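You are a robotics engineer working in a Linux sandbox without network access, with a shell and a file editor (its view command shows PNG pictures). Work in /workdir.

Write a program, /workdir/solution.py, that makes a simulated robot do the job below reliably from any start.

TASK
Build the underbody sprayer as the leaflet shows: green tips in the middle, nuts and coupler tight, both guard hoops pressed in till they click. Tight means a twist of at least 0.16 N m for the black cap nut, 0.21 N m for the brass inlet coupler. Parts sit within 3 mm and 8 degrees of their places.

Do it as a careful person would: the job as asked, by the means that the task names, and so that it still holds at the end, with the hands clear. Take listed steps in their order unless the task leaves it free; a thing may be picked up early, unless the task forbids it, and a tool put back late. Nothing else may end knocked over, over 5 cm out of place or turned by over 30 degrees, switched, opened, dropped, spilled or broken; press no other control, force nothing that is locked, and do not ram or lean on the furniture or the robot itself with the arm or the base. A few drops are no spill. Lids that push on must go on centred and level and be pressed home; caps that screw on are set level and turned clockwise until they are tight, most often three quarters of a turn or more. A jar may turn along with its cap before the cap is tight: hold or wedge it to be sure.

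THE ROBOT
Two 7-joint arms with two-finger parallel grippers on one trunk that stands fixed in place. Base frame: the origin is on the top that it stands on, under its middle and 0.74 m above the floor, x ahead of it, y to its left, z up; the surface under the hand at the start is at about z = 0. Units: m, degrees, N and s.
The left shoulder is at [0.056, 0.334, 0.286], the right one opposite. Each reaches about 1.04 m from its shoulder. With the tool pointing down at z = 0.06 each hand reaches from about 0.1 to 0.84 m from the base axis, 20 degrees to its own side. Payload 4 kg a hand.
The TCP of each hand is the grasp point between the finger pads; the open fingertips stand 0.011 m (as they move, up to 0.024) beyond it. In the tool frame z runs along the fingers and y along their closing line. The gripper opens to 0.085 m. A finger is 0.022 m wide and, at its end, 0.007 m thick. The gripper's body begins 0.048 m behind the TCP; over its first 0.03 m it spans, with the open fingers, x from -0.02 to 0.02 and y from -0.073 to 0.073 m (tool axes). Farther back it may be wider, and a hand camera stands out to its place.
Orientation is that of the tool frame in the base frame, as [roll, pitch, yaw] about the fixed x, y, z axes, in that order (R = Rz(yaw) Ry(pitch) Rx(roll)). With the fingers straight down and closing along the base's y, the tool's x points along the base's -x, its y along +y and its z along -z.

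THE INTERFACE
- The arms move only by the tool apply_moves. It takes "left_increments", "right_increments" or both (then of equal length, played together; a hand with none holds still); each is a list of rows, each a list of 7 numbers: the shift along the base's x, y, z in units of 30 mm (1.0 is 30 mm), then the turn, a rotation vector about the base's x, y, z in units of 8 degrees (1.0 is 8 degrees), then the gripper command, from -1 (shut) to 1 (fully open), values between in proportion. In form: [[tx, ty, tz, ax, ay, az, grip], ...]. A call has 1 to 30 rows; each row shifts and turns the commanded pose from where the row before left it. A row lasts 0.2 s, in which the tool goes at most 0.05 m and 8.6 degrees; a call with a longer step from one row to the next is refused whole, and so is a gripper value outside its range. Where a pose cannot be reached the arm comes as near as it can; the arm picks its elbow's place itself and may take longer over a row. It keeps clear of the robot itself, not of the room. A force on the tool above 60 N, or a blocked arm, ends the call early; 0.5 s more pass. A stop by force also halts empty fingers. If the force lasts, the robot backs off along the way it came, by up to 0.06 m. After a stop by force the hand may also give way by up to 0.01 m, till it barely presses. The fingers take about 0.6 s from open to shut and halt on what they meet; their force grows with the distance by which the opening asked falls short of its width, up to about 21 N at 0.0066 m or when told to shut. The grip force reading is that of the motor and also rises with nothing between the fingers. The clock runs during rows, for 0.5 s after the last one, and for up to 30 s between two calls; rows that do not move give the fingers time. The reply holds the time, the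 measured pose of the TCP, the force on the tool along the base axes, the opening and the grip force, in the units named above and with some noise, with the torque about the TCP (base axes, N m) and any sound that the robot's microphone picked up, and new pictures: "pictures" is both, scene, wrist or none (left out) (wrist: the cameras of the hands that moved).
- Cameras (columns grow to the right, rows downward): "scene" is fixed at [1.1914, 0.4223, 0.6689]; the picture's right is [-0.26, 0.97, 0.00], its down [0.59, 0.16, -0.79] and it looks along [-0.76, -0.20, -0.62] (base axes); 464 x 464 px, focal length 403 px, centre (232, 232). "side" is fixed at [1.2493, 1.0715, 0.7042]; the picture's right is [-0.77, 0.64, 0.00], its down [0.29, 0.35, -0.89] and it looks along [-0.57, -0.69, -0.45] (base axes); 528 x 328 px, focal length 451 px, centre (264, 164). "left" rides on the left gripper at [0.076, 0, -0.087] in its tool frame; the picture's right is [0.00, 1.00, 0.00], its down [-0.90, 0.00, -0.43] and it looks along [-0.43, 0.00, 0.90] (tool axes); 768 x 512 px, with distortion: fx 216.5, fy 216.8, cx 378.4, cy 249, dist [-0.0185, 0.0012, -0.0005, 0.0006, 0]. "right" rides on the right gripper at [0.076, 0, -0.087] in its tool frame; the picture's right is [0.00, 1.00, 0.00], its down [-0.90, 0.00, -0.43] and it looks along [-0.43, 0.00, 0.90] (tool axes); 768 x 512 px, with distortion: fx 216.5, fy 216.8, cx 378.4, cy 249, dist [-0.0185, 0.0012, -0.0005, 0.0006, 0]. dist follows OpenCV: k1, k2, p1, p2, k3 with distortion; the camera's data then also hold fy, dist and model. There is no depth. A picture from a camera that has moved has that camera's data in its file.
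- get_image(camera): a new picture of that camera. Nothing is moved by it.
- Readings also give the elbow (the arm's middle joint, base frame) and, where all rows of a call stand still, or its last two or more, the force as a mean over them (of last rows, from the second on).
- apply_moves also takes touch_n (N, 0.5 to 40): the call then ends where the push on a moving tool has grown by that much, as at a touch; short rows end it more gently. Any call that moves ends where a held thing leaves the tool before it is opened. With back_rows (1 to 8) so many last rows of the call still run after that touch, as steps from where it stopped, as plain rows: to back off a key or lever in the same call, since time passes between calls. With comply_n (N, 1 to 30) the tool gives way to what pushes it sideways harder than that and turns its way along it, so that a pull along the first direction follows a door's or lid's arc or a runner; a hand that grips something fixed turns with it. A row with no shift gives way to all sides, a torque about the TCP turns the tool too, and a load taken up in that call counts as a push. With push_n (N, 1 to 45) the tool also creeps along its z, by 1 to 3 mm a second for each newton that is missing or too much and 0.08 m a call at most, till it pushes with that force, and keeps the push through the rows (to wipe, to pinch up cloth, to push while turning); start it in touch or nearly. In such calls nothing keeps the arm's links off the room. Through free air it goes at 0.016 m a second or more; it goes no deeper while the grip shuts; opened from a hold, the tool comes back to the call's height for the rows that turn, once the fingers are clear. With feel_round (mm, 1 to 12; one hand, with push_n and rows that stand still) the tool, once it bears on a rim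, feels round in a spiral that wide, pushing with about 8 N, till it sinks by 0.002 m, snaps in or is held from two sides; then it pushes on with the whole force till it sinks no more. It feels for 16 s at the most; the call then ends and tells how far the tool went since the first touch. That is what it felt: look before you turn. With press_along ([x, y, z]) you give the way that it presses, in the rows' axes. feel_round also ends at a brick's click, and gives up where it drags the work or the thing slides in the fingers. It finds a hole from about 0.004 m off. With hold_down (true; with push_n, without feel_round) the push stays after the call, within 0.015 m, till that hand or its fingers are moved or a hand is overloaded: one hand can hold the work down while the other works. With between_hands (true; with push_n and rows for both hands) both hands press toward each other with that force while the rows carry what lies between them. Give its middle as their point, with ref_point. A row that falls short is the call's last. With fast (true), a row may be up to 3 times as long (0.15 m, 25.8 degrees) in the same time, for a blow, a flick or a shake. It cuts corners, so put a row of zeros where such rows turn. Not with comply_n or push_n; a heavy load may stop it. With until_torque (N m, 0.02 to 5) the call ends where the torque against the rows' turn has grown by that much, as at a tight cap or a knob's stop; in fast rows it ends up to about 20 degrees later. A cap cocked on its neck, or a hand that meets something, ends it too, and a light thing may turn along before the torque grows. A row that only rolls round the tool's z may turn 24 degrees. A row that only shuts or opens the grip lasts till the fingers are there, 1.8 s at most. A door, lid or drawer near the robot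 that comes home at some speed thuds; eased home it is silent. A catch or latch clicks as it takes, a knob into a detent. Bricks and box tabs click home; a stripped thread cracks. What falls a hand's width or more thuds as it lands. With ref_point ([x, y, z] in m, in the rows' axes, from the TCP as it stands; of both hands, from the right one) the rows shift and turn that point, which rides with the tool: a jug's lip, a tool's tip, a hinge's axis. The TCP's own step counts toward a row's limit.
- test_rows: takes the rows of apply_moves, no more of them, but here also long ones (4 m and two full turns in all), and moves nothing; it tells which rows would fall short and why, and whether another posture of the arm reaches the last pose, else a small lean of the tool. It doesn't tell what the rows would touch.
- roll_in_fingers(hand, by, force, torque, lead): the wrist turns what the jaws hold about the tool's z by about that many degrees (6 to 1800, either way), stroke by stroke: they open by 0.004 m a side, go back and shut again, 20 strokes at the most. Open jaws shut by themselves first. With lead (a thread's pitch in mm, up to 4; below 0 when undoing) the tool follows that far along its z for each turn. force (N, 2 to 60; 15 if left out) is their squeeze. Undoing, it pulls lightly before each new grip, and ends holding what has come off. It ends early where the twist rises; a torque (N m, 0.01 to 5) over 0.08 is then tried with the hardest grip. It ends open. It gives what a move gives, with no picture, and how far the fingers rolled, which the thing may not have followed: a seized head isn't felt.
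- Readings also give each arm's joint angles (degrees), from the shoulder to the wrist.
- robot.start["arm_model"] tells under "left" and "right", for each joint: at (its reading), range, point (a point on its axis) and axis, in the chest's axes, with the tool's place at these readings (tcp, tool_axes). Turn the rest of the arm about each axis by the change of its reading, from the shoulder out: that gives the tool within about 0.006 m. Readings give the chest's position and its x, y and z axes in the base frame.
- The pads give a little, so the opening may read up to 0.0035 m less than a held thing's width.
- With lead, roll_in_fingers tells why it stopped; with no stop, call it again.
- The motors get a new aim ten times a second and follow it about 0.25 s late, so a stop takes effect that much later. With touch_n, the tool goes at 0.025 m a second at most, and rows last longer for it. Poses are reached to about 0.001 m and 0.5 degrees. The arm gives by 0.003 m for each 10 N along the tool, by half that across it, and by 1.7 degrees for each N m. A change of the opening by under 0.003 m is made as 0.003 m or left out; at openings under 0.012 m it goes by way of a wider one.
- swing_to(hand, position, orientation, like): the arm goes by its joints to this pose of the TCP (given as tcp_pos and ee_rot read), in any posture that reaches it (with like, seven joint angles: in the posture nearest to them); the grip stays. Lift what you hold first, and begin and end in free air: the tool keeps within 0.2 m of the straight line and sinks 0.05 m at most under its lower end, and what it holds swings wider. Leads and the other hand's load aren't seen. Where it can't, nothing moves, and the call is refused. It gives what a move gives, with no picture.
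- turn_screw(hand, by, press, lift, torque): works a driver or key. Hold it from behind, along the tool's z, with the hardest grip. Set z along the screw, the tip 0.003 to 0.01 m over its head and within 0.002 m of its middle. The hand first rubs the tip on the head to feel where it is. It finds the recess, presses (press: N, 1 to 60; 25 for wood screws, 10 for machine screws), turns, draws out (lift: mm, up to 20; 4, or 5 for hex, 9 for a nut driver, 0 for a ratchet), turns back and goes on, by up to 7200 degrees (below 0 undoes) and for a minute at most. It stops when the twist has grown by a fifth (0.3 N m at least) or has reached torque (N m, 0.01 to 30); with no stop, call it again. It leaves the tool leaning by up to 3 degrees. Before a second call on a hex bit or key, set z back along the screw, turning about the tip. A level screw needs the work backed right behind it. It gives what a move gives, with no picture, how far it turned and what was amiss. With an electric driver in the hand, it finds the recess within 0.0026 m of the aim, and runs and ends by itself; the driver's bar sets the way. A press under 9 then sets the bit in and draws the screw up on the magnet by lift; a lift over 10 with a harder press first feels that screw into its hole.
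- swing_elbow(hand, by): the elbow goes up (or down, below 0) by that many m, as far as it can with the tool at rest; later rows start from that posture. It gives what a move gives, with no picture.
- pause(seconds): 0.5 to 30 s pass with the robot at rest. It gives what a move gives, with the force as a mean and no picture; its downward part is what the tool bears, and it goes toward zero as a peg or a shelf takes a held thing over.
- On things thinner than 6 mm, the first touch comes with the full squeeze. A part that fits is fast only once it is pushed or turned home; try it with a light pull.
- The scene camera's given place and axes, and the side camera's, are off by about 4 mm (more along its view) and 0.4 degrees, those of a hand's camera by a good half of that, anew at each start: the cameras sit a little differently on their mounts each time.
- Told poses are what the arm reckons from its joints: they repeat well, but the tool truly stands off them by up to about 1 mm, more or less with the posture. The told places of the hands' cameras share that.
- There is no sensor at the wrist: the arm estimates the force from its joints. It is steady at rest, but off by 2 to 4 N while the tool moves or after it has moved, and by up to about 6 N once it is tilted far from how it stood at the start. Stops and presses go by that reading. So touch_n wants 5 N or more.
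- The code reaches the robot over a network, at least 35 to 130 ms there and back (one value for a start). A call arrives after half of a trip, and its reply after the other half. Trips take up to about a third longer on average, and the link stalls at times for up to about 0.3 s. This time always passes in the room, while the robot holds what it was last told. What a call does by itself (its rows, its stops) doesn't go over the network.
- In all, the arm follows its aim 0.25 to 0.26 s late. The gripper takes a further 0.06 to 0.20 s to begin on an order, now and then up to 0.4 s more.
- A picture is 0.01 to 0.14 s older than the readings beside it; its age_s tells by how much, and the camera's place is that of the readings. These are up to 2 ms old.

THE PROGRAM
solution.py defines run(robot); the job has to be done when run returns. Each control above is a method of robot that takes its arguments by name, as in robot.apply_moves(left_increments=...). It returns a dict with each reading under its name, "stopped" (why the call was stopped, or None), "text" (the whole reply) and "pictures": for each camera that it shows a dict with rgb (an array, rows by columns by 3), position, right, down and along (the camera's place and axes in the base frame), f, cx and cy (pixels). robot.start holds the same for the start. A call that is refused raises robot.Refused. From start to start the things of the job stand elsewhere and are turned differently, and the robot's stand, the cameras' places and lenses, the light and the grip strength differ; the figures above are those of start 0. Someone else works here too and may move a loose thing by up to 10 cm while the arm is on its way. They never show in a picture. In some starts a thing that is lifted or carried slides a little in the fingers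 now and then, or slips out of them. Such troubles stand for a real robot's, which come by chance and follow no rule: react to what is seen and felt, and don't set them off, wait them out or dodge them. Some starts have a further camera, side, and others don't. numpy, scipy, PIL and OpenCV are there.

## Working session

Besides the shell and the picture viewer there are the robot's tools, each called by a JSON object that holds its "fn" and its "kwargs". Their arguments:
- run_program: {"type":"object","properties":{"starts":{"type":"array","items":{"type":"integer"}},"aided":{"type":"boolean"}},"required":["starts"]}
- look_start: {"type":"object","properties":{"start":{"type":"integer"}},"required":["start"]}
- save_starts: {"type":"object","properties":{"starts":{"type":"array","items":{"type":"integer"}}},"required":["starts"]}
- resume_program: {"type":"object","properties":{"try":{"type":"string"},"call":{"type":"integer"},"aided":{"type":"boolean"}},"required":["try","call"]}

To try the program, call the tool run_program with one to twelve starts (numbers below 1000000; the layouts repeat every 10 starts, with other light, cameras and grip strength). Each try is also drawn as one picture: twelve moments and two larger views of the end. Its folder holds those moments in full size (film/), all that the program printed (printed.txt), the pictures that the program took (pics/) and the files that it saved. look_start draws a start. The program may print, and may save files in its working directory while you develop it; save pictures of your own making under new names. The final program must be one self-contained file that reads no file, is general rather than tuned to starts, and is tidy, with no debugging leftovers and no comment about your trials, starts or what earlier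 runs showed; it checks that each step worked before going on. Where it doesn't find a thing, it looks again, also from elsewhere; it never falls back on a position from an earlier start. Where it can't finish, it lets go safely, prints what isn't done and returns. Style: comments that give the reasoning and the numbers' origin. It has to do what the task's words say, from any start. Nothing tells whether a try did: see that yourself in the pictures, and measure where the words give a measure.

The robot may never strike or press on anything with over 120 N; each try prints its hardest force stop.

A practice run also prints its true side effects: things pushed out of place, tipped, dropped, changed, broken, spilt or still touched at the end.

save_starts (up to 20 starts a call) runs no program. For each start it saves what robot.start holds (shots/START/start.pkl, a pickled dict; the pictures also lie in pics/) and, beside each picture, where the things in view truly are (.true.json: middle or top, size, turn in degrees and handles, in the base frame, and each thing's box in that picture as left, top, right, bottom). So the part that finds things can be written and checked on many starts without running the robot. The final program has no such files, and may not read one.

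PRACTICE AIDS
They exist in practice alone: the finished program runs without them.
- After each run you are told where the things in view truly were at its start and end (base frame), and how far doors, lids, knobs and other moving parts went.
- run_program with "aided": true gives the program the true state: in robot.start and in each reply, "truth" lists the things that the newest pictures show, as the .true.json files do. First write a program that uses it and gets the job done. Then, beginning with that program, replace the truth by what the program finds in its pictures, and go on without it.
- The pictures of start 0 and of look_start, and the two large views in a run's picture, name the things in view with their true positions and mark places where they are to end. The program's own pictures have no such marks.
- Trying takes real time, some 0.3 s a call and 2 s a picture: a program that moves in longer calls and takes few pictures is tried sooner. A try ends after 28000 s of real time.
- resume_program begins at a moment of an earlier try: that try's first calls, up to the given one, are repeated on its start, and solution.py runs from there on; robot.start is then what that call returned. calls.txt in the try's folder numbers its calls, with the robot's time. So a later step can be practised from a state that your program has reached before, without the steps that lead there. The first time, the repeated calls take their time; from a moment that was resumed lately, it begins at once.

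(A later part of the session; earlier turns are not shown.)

```bash
cd /workdir; cat src/7_caps* src/8_job*; cat mk.sh; cat dev/hook.py
```

```text
# ---------------------------------------------------------------- screwing

PITCH = 0.002 / 360                      # of the threads, for each degree
TIGHT = {NUT: 0.16, COUPLER: 0.21}       # N m, from the task


class Screwing:
    """Screws a cap down stroke by stroke. It meets its seat after 780 to 1200 degrees.

    There the fingers slip round it, at a twist that rises to about 0.4 N m once in 30 degrees.
    That is tight enough, and too little to strip the thread.
    """

    def __init__(self, arm, seat, cap, tilt):
        self.arm, self.seat, self.cap, self.tilt = arm, seat, cap, tilt
        self.idle = []   # readings of the twist while there is none

    def pose(self, yaw, further=0.0):
        sunk = min((self.seat.turned + further) * PITCH, self.seat.rest - self.seat.home)
        return raised(standing_pose(self.cap, yaw, self.tilt), -sunk)

    def turn(self, by, row=20.0, **options):
        """Turns the hand clockwise about the cap's axis; shut, it follows the thread down."""
        start, shut = self.arm.aim[3], self.arm.opening == 0
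        steps = np.linspace(0, by, int(abs(by) / (row + 0.1)) + 2)[1:]
        self.arm.follow([self.pose(start - step, shut * step) for step in steps],
                        fast=row > 8, **options)
        self.seat.turned += shut * (start - self.arm.aim[3])

    def feel(self):
        """Twists on through 30 degrees; returns the mean and the highest twist that it held.

        One reading is off by up to 0.1 N m, so only means of several count.
        """
        twists = []
        while len(twists) < 12 and (len(twists) != 4 or np.mean(twists) > 0.05):
            self.turn(2.5)
            twists.append(self.arm.twist - np.mean(self.idle))
        return np.mean(twists), np.convolve(twists, np.ones(3) / 3, 'valid').max()

    def run(self, first, last):
        """Begins with the open fingers round the cap, at yaw `first`."""
        arm, seat, before = self.arm, self.seat, 0.0
        for stroke in range(round(2000 / (first - last))):
            self.idle.append(arm.twist)
            arm.take_hold(self.cap.kind, STANDING[self.cap.kind.family][0])
            self.idle.append(arm.twist)
            if seat.turned > 700:
                # A cap that runs free takes under 0.03 N m, one on its seat 0.2 in the mean.
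                mean, peak = self.feel()
                if peak > TIGHT[seat.kind] and (mean > 0.17 or min(mean, before) > 0.1):
                    self.turn(35, row=7)   # makes sure of one whole slip on the seat
                    return
                before = mean
            if stroke == 0:   # pressed, so that the thread takes
                self.turn(min(arm.aim[3] - last, 120), row=7.5, push_n=5)
            elif seat.turned < 600:
                self.turn(arm.aim[3] - last)
            else:
                self.turn(arm.aim[3] - last, until_torque=0.3)
            arm.grip(0.041)
            self.idle.append(arm.twist)
            self.turn(arm.aim[3] - first)
        raise Trouble(f'the {seat.kind.name} does not get tight')


# ---------------------------------------------------------------- the job

# A part counts as inside its seat once it is no more than this above its rest.
SLACK = {'strainer': 0.010, 'tip': 0.003, 'nut': 0.0025, 'coupler': 0.0025, 'hoop': 0.007}
# Where to try again (mm, in the tool's x and y). The fingers centre a part along y only.
NUDGES = [(0, 0), (1, 0), (-1, 0), (0, 1), (0, -1), (2.2, 0), (-2.2, 0)]
SMALL = (NUT, COUPLER, RED, BLUE, GREEN, YELLOW)


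class Job:
    def __init__(self, robot):
        self.arm, self.bench = Arm(robot), Bench()
        # A fit to a picture that shows nothing of use ends in one of the last two.
        self.faults = (Trouble, robot.Refused, ValueError, cv2.error)
        self.mount = None     # the hand camera's error, once it is measured
        self.surveys = 0
        self.surveyed = ()    # the kinds whose places are known
        self.bar_known = False
        self.held = None      # the grasp whose part is in the fingers
        self.inside = None    # that part's middle, in the tool's frame
        self.load = np.zeros((0, 4))   # and its outline, as balls

    # -------- moving and looking

    def balls(self):
        """The hand and its load. The fingers may take part of the next move to open or close."""
        narrow, wide = sorted(np.round([self.arm.width, self.arm.opening or self.arm.width], 3))
        return np.vstack([hand_balls(wide, narrow), self.load])

    def slipped(self):
        return self.held and self.arm.width < self.held.width - 0.0045

    def check_hold(self):
        if self.slipped():
            raise Trouble(f'the {self.held.part.kind.name} slipped out of the fingers')

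    def travel(self, goal, **options):
        self.arm.go(*self.bench.route(self.arm.aim, goal, self.balls()), **options)
        self.check_hold()

    def unwind(self):
        """Rises over the leaflet's top and takes a roomy posture again, if there is need."""
        arm = self.arm
        if arm.wound_up:
            arm.move(within_reach(raised(arm.aim, max(0.33 - arm.aim[2], 0))))
            arm.unwind()
            self.check_hold()

    def view(self):
        mount = np.zeros(6) if self.mount is None else self.mount
        return View(self.arm.picture(), mount, self.arm.pose, self.arm.width)

    def look_at(self, point, yaw, tilt, height=0.16):
        """Puts the camera straight over a point, or as near to that as there is room for."""
        axes, rods = rot(yaw, np.clip(tilt, -7, 21)), self.bench.rods()
        shifts = product(np.arange(0, 0.25, 0.02), np.arange(0, 0.11, 0.025))
        for higher, aside in sorted(shifts, key=sum):
            eye = point + (height + higher) * UP + aside * heading(yaw)
            pose = within_reach(make_pose(eye - axes @ CAMERA, axes))
            if (self.bench.clearance(pose, self.balls(), rods) > 0.018
                    and apart(wrist_and_elbow(pose)[0], SHOULDER) > 0.12):
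                break
        self.travel(pose, rest=1)
        return self.view()

    def look_at_seat(self, seat, yaw, tilt):
        point = np.r_[self.bench.mounted(seat).middle[:2], seat.entry]
        return self.look_at(point, yaw, tilt, 0.24 if seat.kind is HOOP else 0.16)

    def look_at_part(self, part, yaw, tilt):
        if part.kind is not HOOP:
            return self.look_at(part.middle, yaw, tilt)
        # From straight above, a hoop's top mirrors the lamps and looks as pale as the wood.
        across = heading(part.yaw) * np.sign(heading(part.yaw)[0])
        return self.look_at(part.middle + 0.05 * across, yaw, tilt, 0.19)

    def see_mounted(self, seat):
        tilt, yaw, _ = working_range(self.bench, seat)
        return self.bench.see_mounted(seat, self.look_at_part(self.bench.mounted(seat), yaw, tilt))

    def survey(self, kinds):
        """Finds the bar and the parts of these kinds afresh, each time from other places."""
        bench, views = self.bench, []
        shift = 0.03 * heading(137 * self.surveys) * (self.surveys > 0)
        self.surveys += 1
        self.unwind()
        if not self.held:
            self.arm.opening = OPEN   # the fingers hide least so
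        if self.mount is None:
            for pose in (0.35, 0.22, 0.33, 0, 0, 0), (0.45, 0.17, 0.33, -70, 0, 0):
                self.arm.go(np.r_[shift, 0, 0, 0] + pose, rest=1)
                views.append(self.view())
            bench.read_fixtures(views)

        # Three sides of the bar show its place and, the first time, how the camera sits.
        middle = np.r_[bench.bar[:2], 0] + shift
        close = [self.look_at(middle + 0.07 * heading(yaw), yaw, tilt, 0.29)
                 for yaw, tilt in ((-75, 0), (65, 0), (0, 5))]
        views += close
        mounts = np.outer([0, -5, 5], np.eye(6)[2]) if self.mount is None else [()]
        guess = search(views, BAR_PATTERN)
        bar, mount, share = best_fit(close, bench.bar_edges(), guess, mounts=mounts)
        if share < (0.45 if self.mount is None else 0.25):   # a good fit has 0.7, or 0.5 later on
            raise Trouble('the bar is not clearly seen')
        bench.bar, self.bar_known = bar, True
        if self.mount is None:
            self.mount = mount
            for view in views:
                view.aim(mount)
        if kinds:
            views += (self.view_hoops if HOOP in kinds else self.view_tray)(views, shift)
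            bench.read_parts(views, kinds)
            if bench.missing():
                bench.read_parts(views + self.view_beside_bar(shift), kinds)
            self.surveyed = kinds

    def view_tray(self, views, shift):
        points = np.r_[self.bench.tray[:2], 0] + shift + [(-0.02, y, 0) for y in (-0.16, 0, 0.15)]
        close = [self.look_at(point, bearing(point) / 2, 8, 0.24) for point in points]
        # Only the rings tell the tray's two long sides apart, so both ways round are tried.
        views = views + close
        tray, _, share = best_fit(views, TRAY_EDGES, search(views, TRAY_PATTERN), turns=(0, 180))
        if share < 0.2:
            raise Trouble('the tray is not clearly seen')
        self.bench.tray = tray
        return close

    def view_beside_bar(self, shift):
        """Looks along both sides of the bar, where a part that fell may lie hidden."""
        spots = [(x, 0.09 * side, 0) for side in (-1, 1) for x in side * np.array([-0.2, 0, 0.2])]
        return [self.look_at(point, bearing(point), 0, 0.26)
                for point in placed(spots, self.bench.bar) + shift]

    def view_hoops(self, views, shift):
        """Looks closely where the other views show the most orange, leaving out a fitted hoop."""
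        for seat, view in product(self.bench.steps[-1], views):
            if seat.filled:
                view.hide(view.project(self.bench.mounted(seat).carry(HOOP.rims).reshape(-1, 3)))
        orange = cv2.GaussianBlur(level_map(views, 'orange', 0.08), (0, 0), 10)
        middle = np.r_[MAP.reshape(-1, 2)[(orange * self.bench.top).argmax()], 0] + shift
        return [self.look_at(middle + step, max(yaw, bearing(middle) - 60), -7, 0.31)
                for step, yaw in (((0.1, 0.02, 0), -75), ((0, -0.07, 0), -90), ((0.05, 0, 0), -30))]

    # -------- taking and setting down

    def reach_for(self, kind, pose, opening):
        """Lowers the open fingers round a part."""
        arm = self.arm
        arm.opening = opening
        self.travel(raised(pose, HOVER))
        if arm.move(raised(pose, 0.004), pose, step=0.005, touch_n=8):
            if arm.pose[2] > pose[2] + 0.004:
                raise Trouble(f'the fingers met something beside the {kind.name}')
            arm.go(raised(arm.aim, 0.001))

    def replan(self, grasp):
        better = plan(self.bench, grasp.part, grasp.seat, like=grasp.pose)
        if not better:
            raise Trouble(f'the {grasp.part.kind.name} is out of reach')
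        return better

    def take(self, grasp):
        """Looks, grips and lifts. Does nothing more if the part lies otherwise than was thought."""
        arm, bench, part = self.arm, self.bench, grasp.part
        self.unwind()
        arm.opening = max(grasp.opening, 0.04)
        above = self.look_at_part(part, *grasp.pose[3:5])
        bench.refresh(part, above)
        grasp = self.replan(grasp)
        self.travel(raised(grasp.pose, HOVER), rest=1)

        # A second view tells how it lies, and that nobody has moved it meanwhile.
        found = bench.identify(part, [above, self.view()])
        if found.score < 0.45 or apart(found.middle, part.middle) > 0.006:
            raise Trouble(f'the {part.kind.name} is not where it was')
        if not (found.upright and part.upright):
            surprise = abs(found.tilt - part.tilt) > 20
            part.middle, part.yaw, part.tilt = found.middle, found.yaw, found.tilt
            if surprise:
                return
            grasp = self.replan(grasp)
        self.reach_for(part.kind, grasp.pose, grasp.opening)
        arm.take_hold(part.kind, grasp.width)

        pose, axes = arm.pose, rot(*arm.pose[3:])
        self.held = replace(grasp, pose=pose)
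        self.inside = (part.middle - pose[:3]) @ axes * [1, 0, 1]   # the fingers centre it in y
        rims = part.carry(part.kind.rims[:, ::4].reshape(-1, 3))
        self.load = np.c_[(rims - pose[:3]) @ axes, np.zeros(len(rims))]
        bench.loose.remove(part)
        arm.go(raised(arm.aim, 0.02), raised(arm.aim, HOVER), step=0.008)
        self.check_hold()

    def carrying(self, part, axes):
        """The pose that brings the held part to where `part` is."""
        return make_pose(part.middle - axes @ self.inside, axes)

    def let_go(self, by=0.008):
        self.arm.grip(min(self.arm.width + by, OPEN))
        self.held, self.load = None, self.load[:0]

    def rise(self, by=HOVER):
        self.arm.go(raised(self.arm.aim, 0.012), raised(self.arm.aim, by), step=0.015)

    def give_up_hold(self):
        """Decides to set the held part down as it was, to be gripped afresh."""
        held = self.held
        way = 1 if abs(wrap(held.pose[3] - held.part.yaw)) < 90 else -1
        _, held.goal, held.axes = plan_setting_down(
            self.bench, held.part, free_spots(self.bench, held.part), held.part.tilt,
            held.pose[4], way, self.inside, held.balls)
        if not held.goal:
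            held.goal, held.axes = held.part, rot(*held.pose[3:])

    def set_down(self):
        goal, pose = self.held.goal, self.carrying(self.held.goal, self.held.axes)
        self.travel(raised(pose, HOVER))
        if not self.arm.move(raised(pose, 0.008), step=0.005, touch_n=8):
            self.arm.move(raised(pose, -0.002), step=0.001, touch_n=5)
        self.check_hold()
        self.let_go()
        self.bench.loose.append(goal)
        self.rise()

    # -------- putting parts in

    def put(self):
        """Sets the held part in its seat and lets go."""
        seat, (tilt, roll) = self.held.seat, self.held.pose[4:]
        yaws = seat_yaws(self.bench, seat, 7 * round(tilt / 7))
        if not yaws:
            return self.give_up_hold()
        _, first, _ = working_range(self.bench, seat)
        yaw = min(yaws, key=lambda other: abs(other - first))
        if seat.kind is HOOP:   # in line with the sockets, the hoop would hide one of them
            goal = self.bench.locate(seat, self.look_at_seat(seat, yaw - 45 * np.sign(yaw), 0))
            yaw = min(yaws_for(goal), key=lambda other: abs(other - yaw))
        else:
            goal = self.bench.locate(seat, self.look_at_seat(seat, yaw, tilt))
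        self.arm.clicked = False
        if not self.insert(seat, self.carrying(goal, rot(yaw, tilt, roll))):
            self.give_up_hold()
            raise Trouble(f'the {seat.kind.name} would not go in')
        self.let_go()
        seat.filled, seat.turned = True, 0.0
        self.rise()

    def insert(self, seat, pose):
        """Lowers the held part gently; where it lands on the rim, tries beside that."""
        def inside():
            self.check_hold()
            return arm.pose[2] - pose[2] < SLACK[seat.kind.family]

        arm, over = self.arm, raised(pose, seat.entry - seat.rest + 0.004)
        cap = seat.kind in (NUT, COUPLER)
        self.travel(raised(over, 0.016))
        for x, y in NUDGES[:3] if cap else NUDGES:
            nudge = np.r_[placed([x * MM, y * MM, 0], (0, 0, pose[3])), 0, 0, 0]
            # The stop comes 0.3 s late, so slow rows keep the push under 10 N.
            if not arm.move(over + nudge, step=0.004, touch_n=8):
                arm.move(raised(pose, -0.002) + nudge, step=0.0012, touch_n=6)
            # A cap has under 1 mm of play, but sits firmly enough in the fingers to be guided in.
            for feeling in ({}, {'feel_round': 4}) if cap else ():
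                if not inside():
                    arm.follow([arm.aim] * 10, push_n=7, **feeling)
            if inside():
                return True
            over[2] = max(over[2], arm.pose[2] + 0.003)
            arm.go(np.r_[arm.aim[:2], over[2:]], step=0.005)
        self.rise()
        return False

    def finish(self, seat):
        """Sees that the part is in its seat, then screws a cap tight or presses a hoop home."""
        tilt, yaw, last = working_range(self.bench, seat)
        part = self.see_mounted(seat)
        if not part:
            seat.filled = False
            raise Trouble(f'the {seat.kind.name} is not seen in its seat')
        if seat.rest == seat.home:
            seat.done = True
            return
        seat.failures += 1       # until it has worked
        self.bar_known = False   # the bar is light, and this work drags it a little
        width = STANDING[seat.kind.family][0]
        if seat.kind is HOOP:
            pose = standing_pose(part, min(yaws_for(part), key=lambda y: abs(y - yaw)), tilt)
            self.reach_for(HOOP, pose, width + 0.016)
            self.arm.take_hold(HOOP, width)
            self.press()
        else:
            screwing = Screwing(self.arm, seat, part, tilt)
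            pose = screwing.pose(yaw)
            self.reach_for(seat.kind, pose, width + 0.012)
            screwing.run(yaw, last)
        seat.done = True
        self.let_go(0.02 if seat.kind is HOOP else 0.008)
        self.rise(pose[2] + HOVER - self.arm.aim[2])

    def press(self):
        """Presses a hoop home; its clips take at about 25 N.

        It may first slide up between the fingers, by some 20 mm, till their links bear on it.
        """
        arm, start = self.arm, self.arm.aim
        for force, depth in (30, 0.03), (40, 0.04):
            arm.move(raised(start, -depth), step=0.0012, touch_n=force)
            arm.move(np.r_[start[:2], arm.pose[2], start[3:]], step=0.005)   # eases off
            if arm.clicked:
                return
        raise Trouble('the hoop did not click')

    # -------- the steps

    def next_grasp(self, seats):
        """The easiest grasp for any of the empty seats; standing parts go first and make room."""
        bench, grasps = self.bench, []
        for kind in dict.fromkeys(seat.kind for seat in seats):
            seat = max((seat for seat in seats if seat.kind is kind),
                       key=lambda seat: apart(bench.mounted(seat).middle, SHOULDER))
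            grasps += [plan(bench, part, seat) for part in bench.loose if part.kind is kind]
        if any(grasps):
            return min(filter(None, grasps), key=lambda grasp: grasp.cost + 6 * bool(grasp.goal))

        # A part that is nowhere else may have dropped into its seat, or been overlooked there.
        for seat in seats:
            seat.filled = bool(self.see_mounted(seat))
        raise Trouble(f'no {seats[0].kind.name} is found within reach')

    def advance(self, seats):
        """Does the next thing toward finishing these seats."""
        filled = [seat for seat in seats if seat.filled]
        if self.held and self.held.goal:
            self.set_down()
        elif filled:
            self.finish(filled[0])
        elif self.held and self.held.seat in seats:
            self.put()
        elif self.held:
            self.give_up_hold()
        elif seats[0].kind not in self.surveyed:
            self.survey((HOOP,) if seats[0].kind is HOOP else SMALL)
        elif not self.bar_known:
            self.survey(())
        else:
            self.take(self.next_grasp(seats))

    def get_clear(self):
        """Opens the fingers unless they carry something, and rises."""
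        arm = self.arm
        arm.aim = arm.pose
        if arm.opening == 0 and (self.slipped() or not self.held):
            self.let_go()
        arm.move(raised(arm.aim, 0.02), within_reach(raised(arm.aim, 0.07)), step=0.015)

    def recover(self, seats):
        """After any trouble nothing is taken for granted, least of all the bar's place."""
        self.get_clear()
        self.surveyed = ()
        self.survey(() if self.held else (HOOP,) if seats[0].kind is HOOP else SMALL)

    def build(self):
        troubles, lost = 0, False
        for _ in range(250):
            seats = self.bench.open_seats()
            if not seats or troubles > 16:
                break
            try:
                if lost:
                    self.recover(seats)
                else:
                    self.advance(seats)
                lost = False
            except self.faults as trouble:
                print(f'Trying again: {trouble}.')
                troubles, lost = troubles + 1, True

    def withdraw(self):
        """Sets down what is still held, and lifts the hand clear of everything."""
        arm = self.arm
        self.get_clear()
        if self.held:
            try:
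                self.give_up_hold()
                self.set_down()
            except self.faults:   # then it is lowered right here, till it touches
                arm.move(raised(arm.aim, 0.02 - arm.aim[2]), step=0.003, touch_n=6)
                self.let_go()
        arm.move(within_reach(raised(arm.aim, max(0.3 - arm.aim[2], 0))))


def run(robot):
    job = Job(robot)
    job.arm.get_ready()
    job.build()
    job.withdraw()
    for seat in job.bench.seats:
        if not seat.done:
            state = 'is in its seat but not known to be fast' if seat.filled else 'is not fitted'
            print(f'Not done: one {seat.kind.name} {state}.')
    if all(seat.done for seat in job.bench.seats):
        print('The sprayer is built.')
#!/bin/bash
# mk.sh [extra files]: builds solution.py; with "final" without the hooks
cd /workdir
if [ "$1" = final ]; then cat src/[0-9]_*.py > solution.py; else cat src/[0-9]_*.py dev/hook.py "$@" > solution.py; fi
python3 -m py_compile solution.py && wc -l solution.py


# ======== development hooks
import pickle as _pk, time as _time, traceback as _tb
np.set_printoptions(precision=4, suppress=True, linewidth=250)
_log = open('log.txt', 'w'); _S = {'n': 0, 't': 0, 'calls': 0}
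_print = print
def L(*a):
    _log.write('%6.1f ' % _S['t'] + ' '.join(str(b) for b in a) + '\n'); _log.flush()
_S['limit'] = 10
def print(*a):
    L('PRINT', *a); _print('%.0f s:' % _S['t'], *a)
    _S['limit'] -= 1
    if _S['limit'] < 0: raise RuntimeError('dev limit')
def _mm(p): return ' '.join('%.1f' % v for v in np.asarray(p) * ([1000] * 3 + [1] * 3)[:len(p)])
def _part(p): return '%s [%s] yaw %.0f tilt %.0f score %.2f' % (p.kind.name, _mm(p.middle), wrap(p.yaw), p.tilt, p.score)
def _grasp(g): return 'None' if not g else '%s pose [%s] open %.1f cost %.1f' % (_part(g.part), _mm(g.pose), g.opening * 1000, g.cost) + (' -> %s tool %s' % (_part(g.goal), make_pose(np.zeros(3), g.axes)[3:].round()) if g.goal else '')
class _Robot:
    def __init__(s, r): s.r = r; s.start = r.start; s.Refused = r.Refused
    def __getattr__(s, name):
        f = getattr(s.r, name)
        def call(**kw):
            _S['calls'] += 1
            r = f(**kw)
            if name == 'get_image':
                _S['truth'] = r.get('truth'); return r
            _S['t'] = r['time_s']; e = r['left_ee_rot']
            rows = kw.get('left_increments', [])
            extra = [l for l in r['text'].split('\n') if not l.startswith(('left', 'right', 'chest', 'time_s', 'truth', 'stopped', 'pictures')) and l.strip()]
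            L('  #%d' % _S['calls'], name[:5], len(rows), {k: v for k, v in kw.items() if 'incr' not in k} or '', 'p [%s]' % _mm([*r['left_tcp_pos'], e[2], -e[1], wrap(e[0] - 180)]), 'F', r['left_ft_force'], 'Mz', r['left_moment'][2], 'w %.1f' % (r['left_grip_width'] * 1000), 'J', [round(j) for j in r['left_joint angles']], 'ez %.2f' % r['left_elbow'][2], ('STOP ' + r['stopped'][:110]) if r['stopped'] else '', ' | '.join(x[:160] for x in extra if not (r['stopped'] and r['stopped'][:30] in x)))
            return r
        return call
def _wrap(owner, name, after=None, before=None):
    g = globals(); f = getattr(owner, name) if owner else g[name]
    def w(*a, **k):
        if before: before(*a, **k)
        r = f(*a, **k)
        if after: after(r, *a, **k)
        return r
    setattr(owner, name, w) if owner else g.__setitem__(name, w)
def _saveview(v, job):
    d = dict(v.picture); d.update(pose=job.arm.pose, width=job.arm.width, mount=job.mount, truth=_S.get('truth'), inside=job.inside if job.held else None, held=job.held.part.kind.name if job.held else None, bar=job.bench.bar, tray=job.bench.tray)
    d['rgb'] = cv2.imencode('.png', d['rgb'])[1]
    _pk.dump(d, open('v%03d.pkl' % _S['n'], 'wb')); L('VIEW', _S['n']); _S['n'] += 1
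    if job.held and job.bench.top is not None:
        ax = rot(*job.arm.pose[3:]); mid = job.arm.pose[:3] + ax @ job.inside; tr = ''
        c = [t for t in _S.get('truth') or [] if job.held.part.kind.family in t['name']]
        if c:
            t = min(c, key=lambda t: np.linalg.norm(t['centre'] - mid))
            p0 = job.held.part; half = {'strainer': .0155, 'tip': .011, 'nut': .0125, 'coupler': .026, 'hoop': .049}[p0.kind.family]
            ctr = job.arm.pose[:3] + ax @ (job.inside + (p0.at(half) - p0.middle) @ rot(*job.held.pose[3:]))
            tr = 'TRUE off %s tilt %s' % (_mm((t['centre'] - ctr) @ rot(job.arm.pose[3])), t['tilt'])
        if job.held.part.upright:
            p = replace(job.held.part, middle=mid, yaw=job.held.part.yaw + job.arm.pose[3] - job.held.pose[3])
            _, f = _fit(p, [Patch(v, p.kind, p.middle, job.bench.top)], p.at(0)[2])
            L('INHAND', p.kind.name, 'shift', _mm((f.middle - p.middle) @ rot(job.arm.pose[3])), 'score %.2f' % f.score, tr)
_fit = fit_part
_wrap(Job, 'view', _saveview)
_wrap(Job, 'survey', lambda r, j, *a: [L('SURVEY bar', j.bench.bar, 'tray', j.bench.tray, 'leaflet', j.bench.leaflet, 'mount', j.mount)] + [L('   ', _part(p)) for p in j.bench.loose])
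_wrap(Job, 'take', before=lambda j, g: L('TAKE', _grasp(g), 'for', g.seat.spot))
_wrap(Job, 'replan', lambda r, *a: L('REPLAN', _grasp(r)))
_wrap(Job, 'put', before=lambda j: L('PUT', j.held.seat.kind.name, j.held.seat.spot))
_wrap(Job, 'finish', lambda r, j, s: L('DONE', s.kind.name, s.spot, 'turned %.0f' % s.turned))
_wrap(Job, 'insert', lambda r, j, s, p: L('INSERTED', r, 'above rest %.1f' % ((j.arm.pose[2] - p[2]) * 1000), 'nudge', _mm(j.arm.pose[:2] - p[:2])))
_wrap(Screwing, 'feel', lambda r, s: L('FEEL mean %.2f peak %.2f zero %.2f sd %.2f turned %.0f' % (*r, np.mean(s.idle), np.std(s.idle), s.seat.turned)))
_wrap(Screwing, 'run', before=lambda s, a, b: L('SCREW', s.tilt, a, b))
_wrap(Job, 'set_down', before=lambda j: L('SETDOWN', _part(j.held.goal)))
_wrap(Bench, 'locate', lambda r, b, s, v: L('LOCATE', _part(r), 'off bar model', _mm(r.middle - b.mounted(s).middle)))
_wrap(Bench, 'see_mounted', lambda r, b, s, v: L('SEEN', r and _part(r)))
_wrap(None, 'fit_edges', lambda r, v, e, *a, **k: len(v) == 1 and L('edges', len(e), r[0], 'share %.2f' % r[2]))
_wrap(None, 'best_fit', lambda r, v, e, *a, **k: L('best', len(e), r[0], r[1], 'share %.2f' % r[2]))
_wrap(None, 'identify', lambda r, s, v, *a, **k: len(v) == 2 and L('identify', _part(r)))
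_run = run
def run(robot):
    t0 = _time.time()
    try:
        _run(_Robot(robot))
    except Exception:
        L(_tb.format_exc()); _print(_tb.format_exc()[-700:])
    _print('wall %.0f s, sim %.0f s, %d pictures' % (_time.time() - t0, _S['t'], _S['n']))
```

```bash
cd /workdir; ls runs | tail -30; ls runs/018* | head -30; cat dev/lg.sh; cat dev/lib.py
```

```text
010_start0
010_start6
011_start0
012_start0
013_start31
013_start33
013_start37
013_start39
014_start39
015_start40
015_start41
015_start42
015_start43
015_start44
015_start45
015_start46
015_start47
015_start48
015_start49
017_start50
018_start50
018_start51
018_start52
018_start53
018_start54
018_start55
018_start56
018_start57
018_start58
018_start59
runs/018_start50:
calls.txt
film
film.png
log.txt
pics
printed.txt
solution.py
v000.pkl
v001.pkl
v002.pkl
v003.pkl
v004.pkl
v005.pkl
v006.pkl
v007.pkl
v008.pkl
v009.pkl
v010.pkl
v011.pkl
v012.pkl
v013.pkl
v014.pkl
v015.pkl
v016.pkl
v017.pkl
v018.pkl
v019.pkl
v020.pkl
v021.pkl
#!/bin/bash
# lg.sh run from to : compact log
awk -v a=$2 -v b=$3 '$1+0>=a && $1+0<=b' /workdir/runs/$1/log.txt | sed -e 's/ apply//' -e 's/ J \[[^]]*\] ez [0-9.]*//' -e "s/'//g" -e 's/  */ /g' | cut -c1-${4:-200}
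import sys,glob,pickle,time
sys.path[:0]=['dev','.']
import numpy as np
np.set_printoptions(precision=3,suppress=True,linewidth=200)
from geo import tile,dots
_src=''.join(open(f).read() for f in sorted(glob.glob('src/[0-9]_*.py')))
open('/tmp/_all.py','w').write(_src)
exec(compile(_src,'/tmp/_all.py','exec'))
def pics(run,pat='m*'): return [pickle.load(open(f,'rb')) for f in sorted(glob.glob(f'{run}/{pat}.pkl'))]
def grey3(m): return np.dstack([np.clip(m*255,0,255).astype(np.uint8)]*3)
def truths(P):
    T={}
    for p in P:
        for t in p['truth'] or []: T[(t['name'],tuple(t['centre']))]=t
    return list(T.values())

def old_view(p,m,w=.085):
    C=np.array([p['right'],p['down'],p['along']]).T; T=np.array([[0,1,0],[-.9026,0,-.4305],[-.4305,0,.9026]]).T
    R=Rotation.from_matrix(C@T.T).as_matrix(); return View(p,m,make_pose(p['position']-R@CAMERA,R),w)

def load(run,n):
    d=pickle.load(open(f'runs/{run}/v{n:03d}.pkl','rb')); d['rgb']=cv2.imdecode(d['rgb'],1)
    v=View(d,np.zeros(6) if d['mount'] is None else d['mount'],d['pose'],d['width']); return d,v
def crop(v,pt,half=40,z=6,img=None,pts=None,col=(255,0,0)):
    c=v.project(np.asarray(pt,float)).round().astype(int); img=v.picture['rgb'] if img is None else img
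    im=cv2.copyMakeBorder(img,half,half,half,half,0)[c[1]:c[1]+2*half,c[0]:c[0]+2*half]
    im=cv2.resize(im,None,fx=z,fy=z,interpolation=cv2.INTER_CUBIC)
    if pts is not None:
        for q in (v.project(pts)-c+half+.5)*z-.5: cv2.circle(im,tuple(int(round(x)) for x in q),1,col,-1)
    return im
def save(name,ims,cols=3):
    h=max(i.shape[0] for i in ims); w=max(i.shape[1] for i in ims)
    ims=[cv2.copyMakeBorder(i,0,h-i.shape[0],0,w-i.shape[1],0) for i in ims]
    while len(ims)%cols: ims.append(ims[0]*0)
    cv2.imwrite('v/'+name+'.png',np.vstack([np.hstack(ims[i:i+cols]) for i in range(0,len(ims),cols)])[...,::-1])
```

```bash
cd /workdir; for s in 0 1 2 3 4 5 6 7 8 9; do echo "== 5$s"; grep -m1 SURVEY runs/018_start5$s/log.txt | cut -c1-150; grep SURVEY runs/018_start5$s/log.txt | tail -1 | cut -c1-60; grep -E "TAKE orange" runs/018_start5$s/log.txt | cut -c1-170;  grep -E "touch_n': (30|40)" runs/018_start5$s/log.txt | cut -c1-330; done
```

```text
== 50
  34.4 SURVEY bar [   0.3889    0.2093 -180.4682] tray [0.7189 0.1696 0.1581] leaflet [   0.364   -0.067 -180.   ] mount [-0.3875  0.2356 -2.5808 -0.3
1114.0 SURVEY bar [  0.3839   0.2078 175.0978] tray [0.7198 
1063.4 TAKE orange hoop [86.4 172.1 74.0] yaw 5 tilt 0 score 0.81 pose [86.9 166.4 93.3 -84.8 -14.0 0.0] open 20.0 cost 0.9 for (-178, 0)
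1114.0 TAKE orange hoop [136.3 177.5 74.0] yaw 5 tilt 0 score 0.78 pose [136.9 171.8 93.3 -84.6 -14.0 0.0] open 20.0 cost 1.0 for (178, 0)
1101.1   #737 apply 26 {'touch_n': 30} p [563.0 191.2 99.4 -94.9 0.2 0.5] F [-2.9, -0.4, 13.9] Mz -0.02 w 6.4 J [18, 40, 5, 88, -4, 51, 83] ez 0.60  heard: snap
1151.1   #767 apply 26 {'touch_n': 30} p [207.7 217.7 97.3 -94.8 -14.1 0.0] F [1.4, -0.2, 21.2] Mz -0.07 w 5.6 J [51, 16, -2, 142, 18, 34, 26] ez 0.69  heard: snap
== 51
  36.0 SURVEY bar [   0.404     0.18   -178.8797] tray [0.719  0.1714 0.1821] leaflet [   0.313   -0.013 -176.   ] mount [-0.6954  1.4996 -1.411   0.6
1140.6 SURVEY bar [   0.4001    0.1804 -180.4919] tray [0.71
1089.9 TAKE orange hoop [137.6 147.0 74.0] yaw 171 tilt 0 score 0.81 pose [137.2 144.1 93.8 -99.0 -7.0 0.0] open 20.0 cost 0.6 for (-178, 0)
1140.6 TAKE orange hoop [87.9 155.0 74.0] yaw 171 tilt 0 score 0.83 pose [87.0 149.2 93.3 -98.8 -14.0 0.0] open 20.0 cost 0.9 for (178, 0)
1127.7   #694 apply 26 {'touch_n': 30} p [579.2 178.1 120.9 -90.3 0.1 0.3] F [-1.0, -0.6, 1.0] Mz -0.04 w 9.7 J [20, 41, 7, 82, -5, 56, 78] ez 0.60 STOP stopped in row 17 (left hand): the force on the tool changed by as much as was asked; the commanded pose now l heard: snap
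1176.1   #724 apply 26 {'touch_n': 30} p [223.2 182.1 121.5 -90.3 -0.1 0.0] F [-2.3, 0.8, 0.5] Mz 0.18 w 9.7 J [52, 8, 11, 141, -3, 31, 52] ez 0.70 STOP stopped in row 11 (left hand): the force on the tool changed by as much as was asked; the commanded pose now l heard: snap
== 52
  35.6 SURVEY bar [ 0.3924  0.2358 18.2207] tray [0.7203 0.1695 0.0967] leaflet [  0.406  -0.076 164.   ] mount [ 0.1731  3.6316 -3.7446  2.8883  5.13
1100.2 SURVEY bar [ 0.4013  0.2385 12.6819] tray [0.7205 0.1
1050.8 TAKE orange hoop [90.3 164.9 74.0] yaw 177 tilt 0 score 0.80 pose [90.0 159.1 93.3 -93.2 -14.0 0.0] open 20.0 cost 0.9 for (178, 0)
1100.2 TAKE orange hoop [140.6 162.4 74.0] yaw 177 tilt 0 score 0.77 pose [140.2 156.6 93.3 -93.2 -14.0 0.0] open 20.0 cost 1.0 for (-178, 0)
1087.5   #655 apply 26 {'touch_n': 30} p [574.8 278.1 120.6 -77.4 0.2 0.7] F [-0.5, 1.5, 2.0] Mz 0.01 w 9.6 J [18, 39, 21, 89, -16, 54, 85] ez 0.61 STOP stopped in row 17 (left hand): the force on the tool changed by as much as was asked; the commanded pose now l heard: snap
1135.3   #685 apply 26 {'touch_n': 30} p [227.7 197.4 120.0 -77.3 -6.9 0.0] F [-1.6, 0.1, 1.2] Mz 0.04 w 9.6 J [57, 11, 15, 138, 2, 36, 34] ez 0.70 STOP stopped in row 11 (left hand): the force on the tool changed by as much as was asked; the commanded pose now l heard: snap
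== 53
  34.7 SURVEY bar [   0.4103    0.1165 -176.8591] tray [0.722  0.1619 1.865 ] leaflet [  0.322  -0.061 174.   ] mount [ 0.7594 -1.7978  3.5654  0.0603
1105.4 SURVEY bar [   0.4102    0.1165 -178.3352] tray [0.72
1054.0 TAKE orange hoop [94.8 161.0 74.0] yaw 13 tilt 0 score 0.82 pose [96.1 155.3 93.3 -77.3 -14.0 0.0] open 20.0 cost 0.9 for (-178, 0)
1105.4 TAKE orange hoop [143.7 172.7 74.0] yaw 12 tilt 0 score 0.79 pose [144.9 167.1 93.3 -77.6 -14.0 0.0] open 20.0 cost 0.9 for (178, 0)
1092.6   #683 apply 26 {'touch_n': 30} p [588.5 121.0 119.5 -88.5 0.1 0.4] F [-3.0, 1.1, -1.3] Mz 0.26 w 9.2 J [13, 46, -16, 75, 13, 60, 58] ez 0.58 STOP stopped in row 19 (left hand): the force on the tool changed by as much as was asked; the commanded pose now l heard: snap
1142.4   #713 apply 26 {'touch_n': 30} p [232.9 109.9 98.8 -88.9 0.4 0.4] F [-2.8, 2.4, 21.8] Mz 0.31 w 5.7 J [35, 20, -21, 134, 15, 28, 21] ez 0.68  heard: snap
== 54
  35.7 SURVEY bar [ 0.4085  0.1862 -8.521 ] tray [0.7203 0.1698 0.1407] leaflet [   0.349   -0.025 -166.   ] mount [-0.6325 -2.1858 -5.1125 -6.5135  1
1090.2 SURVEY bar [  0.4096   0.1866 -10.2054] tray [0.7207 
1038.8 TAKE orange hoop [105.2 167.4 74.0] yaw 173 tilt 0 score 0.82 pose [104.5 161.6 93.3 -96.8 -14.0 0.0] open 20.0 cost 1.0 for (178, 0)
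1090.2 TAKE orange hoop [155.0 161.5 74.0] yaw 173 tilt 0 score 0.81 pose [154.3 155.7 93.3 -96.9 -14.0 0.0] open 20.0 cost 1.0 for (-178, 0)
1077.1   #691 apply 26 {'touch_n': 30} p [585.4 153.7 99.4 -100.6 0.2 0.5] F [-4.9, -0.9, 16.7] Mz 0.09 w 6.1 J [20, 44, 3, 81, -3, 55, 84] ez 0.59  heard: snap
1127.7   #721 apply 26 {'touch_n': 30} p [234.3 215.0 96.8 -99.8 -7.0 0.2] F [-2.2, -0.1, 22.2] Mz -0.05 w 5.4 J [48, 14, 7, 143, 10, 27, 50] ez 0.69  heard: snap
== 55
  35.4 SURVEY bar [0.4003 0.2844 8.6285] tray [ 0.7191  0.1701 -0.2215] leaflet [  0.292   0.014 172.   ] mount [-1.412   1.4544 -0.9396  3.4472  1.24
1164.0 SURVEY bar [0.4071 0.2895 7.6192] tray [ 0.7191  0.17
1111.5 TAKE orange hoop [138.8 176.7 74.0] yaw 174 tilt 0 score 0.79 pose [138.1 170.9 93.3 -96.3 -14.0 0.0] open 20.0 cost 1.0 for (178, 0)
1164.0 TAKE orange hoop [88.4 182.1 74.0] yaw 174 tilt 0 score 0.78 pose [87.5 173.6 92.4 -95.8 -21.0 0.0] open 20.0 cost 1.3 for (-178, 0)
1150.7   #700 apply 26 {'touch_n': 30} p [584.4 313.4 98.5 -82.9 0.4 0.4] F [-2.3, 0.4, 14.4] Mz 0.1 w 5.9 J [6, 41, 7, 88, -6, 51, 86] ez 0.60  heard: snap
1202.0   #730 apply 26 {'touch_n': 30} p [231.9 260.7 114.2 -82.3 -14.0 0.0] F [0.7, 0.0, 0.7] Mz 0.12 w 9.1 J [49, 13, 13, 141, 12, 37, 36] ez 0.70 STOP stopped in row 14 (left hand): the force on the tool changed by as much as was asked; the commanded pose now l heard: snap
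== 56
  37.4 SURVEY bar [  0.4163   0.0724 176.08  ] tray [0.7201 0.171  0.2504] leaflet [   0.316   -0.034 -178.   ] mount [-0.69   -0.1073 -6.2919 -4.7365
1329.0 SURVEY bar [  0.4164   0.0812 166.1275] tray [0.72   
1277.8 TAKE orange hoop [154.1 158.3 74.0] yaw 9 tilt 0 score 0.80 pose [154.6 155.4 93.8 -80.7 -7.0 0.0] open 20.0 cost 0.5 for (-178, 0)
1329.0 TAKE orange hoop [104.7 150.0 74.0] yaw 10 tilt 0 score 0.80 pose [105.7 144.3 93.3 -80.2 -14.0 0.0] open 20.0 cost 0.9 for (178, 0)
1316.0   #773 apply 26 {'touch_n': 30} p [589.5 36.9 120.5 -103.7 0.1 0.7] F [1.0, 0.6, 1.8] Mz -0.03 w 9.7 J [21, 50, -18, 66, 15, 65, 66] ez 0.56 STOP stopped in row 19 (left hand): the force on the tool changed by as much as was asked; the commanded pose now l heard: snap
1364.3   #803 apply 26 {'touch_n': 30} p [244.7 126.1 121.7 -103.9 -0.0 0.1] F [-0.1, 0.8, 1.0] Mz -0.13 w 9.7 J [32, 15, -18, 132, 9, 34, 47] ez 0.69 STOP stopped in row 11 (left hand): the force on the tool changed by as much as was asked; the commanded pose now l heard: snap
== 57
  34.8 SURVEY bar [   0.2946    0.1883 -173.8719] tray [0.6194 0.1701 0.0229] leaflet [   0.265   -0.061 -176.   ] mount [-0.1352  2.1066  1.0497 -0.9
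1146.0 SURVEY bar [   0.2945    0.1878 -175.4744] tray [0.61
1017.0 TAKE orange hoop [-6.7 183.1 74.0] yaw 8 tilt 0 score 0.70 pose [-5.9 177.4 93.3 -81.6 -14.0 0.0] open 20.0 cost 1.0 for (-178, 0)
1067.5 TAKE orange hoop [42.9 191.0 74.0] yaw 9 tilt 0 score 0.66 pose [44.2 182.5 92.4 -81.4 -21.0 0.0] open 20.0 cost 1.4 for (178, 0)
1054.7   #718 apply 26 {'touch_n': 30} p [472.9 200.7 98.5 -85.6 0.1 0.3] F [-3.5, 1.3, 17.0] Mz 0.17 w 5.5 J [26, 32, 13, 107, -10, 42, 78] ez 0.64  heard: snap
1160.2   #790 apply 26 {'touch_n': 30} p [118.2 166.5 96.5 -85.6 -14.3 0.0] F [3.8, 2.3, 22.1] Mz 0.47 w 5.5 J [63, 18, -14, 140, 11, 37, -1] ez 0.68  heard: snap
== 58
  35.3 SURVEY bar [  0.4058   0.259  -16.9915] tray [0.7205 0.1716 0.0903] leaflet [   0.286   -0.028 -168.   ] mount [ 1.6602  1.8328  1.2265 -1.8832
1261.5 SURVEY bar [  0.4114   0.2568 -24.5253] tray [0.7202 
1206.0 TAKE orange hoop [88.1 142.2 74.0] yaw 171 tilt 0 score 0.78 pose [87.6 139.3 93.8 -99.0 -7.0 0.0] open 20.0 cost 0.5 for (178, 0)
1261.5 TAKE orange hoop [137.7 133.7 74.0] yaw 171 tilt 0 score 0.73 pose [136.8 128.0 93.3 -99.3 -14.0 0.0] open 20.0 cost 1.0 for (-178, 0)
1245.7   #756 apply 26 {'touch_n': 30} p [573.6 183.7 120.0 65.5 -0.0 -0.3] F [-2.8, 0.3, 1.1] Mz 0.16 w 9.3 J [28, 41, 21, 84, -16, 57, -69] ez 0.60 STOP stopped in row 18 (left hand): the force on the tool changed by as much as was asked; the commanded pose now l heard: snap
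1300.2   #786 apply 26 {'touch_n': 30} p [251.5 335.8 120.3 66.0 -13.9 -0.2] F [-2.6, -1.3, 0.5] Mz 0.14 w 9.6 J [-14, 12, 5, 140, -18, 39, -31] ez 0.70 STOP stopped in row 10 (left hand): the force on the tool changed by as much as was asked; the commanded pose now l heard: snap
== 59
  33.9 SURVEY bar [  0.4043   0.1976 171.9794] tray [  0.7198   0.1694 360.0834] leaflet [  0.424  -0.082 166.   ] mount [-0.5896 -0.6772 -0.8922  0.3
1058.6 SURVEY bar [  0.398    0.1909 169.2197] tray [  0.719
1007.0 TAKE orange hoop [151.6 184.1 74.0] yaw 175 tilt 0 score 0.80 pose [151.1 178.3 93.3 -95.5 -14.0 0.0] open 20.0 cost 1.1 for (-178, 0)
1058.6 TAKE orange hoop [101.6 189.1 74.0] yaw 175 tilt 0 score 0.81 pose [100.8 180.6 92.4 -95.4 -21.0 0.0] open 20.0 cost 1.4 for (178, 0)
1045.7   #672 apply 26 {'touch_n': 30} p [573.9 156.9 103.1 -101.2 0.1 0.6] F [-6.6, 3.7, 20.7] Mz 0.16 w 7.2 J [21, 42, 4, 84, -3, 54, 85] ez 0.60  heard: snap
1094.2   #702 apply 26 {'touch_n': 30} p [222.8 219.8 120.4 -100.8 -13.9 0.3] F [-0.8, 1.7, 1.6] Mz 0.04 w 9.7 J [63, 12, 14, 140, 14, 38, 40] ez 0.70 STOP stopped in row 11 (left hand): the force on the tool changed by as much as was asked; the commanded pose now l heard: snap
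```

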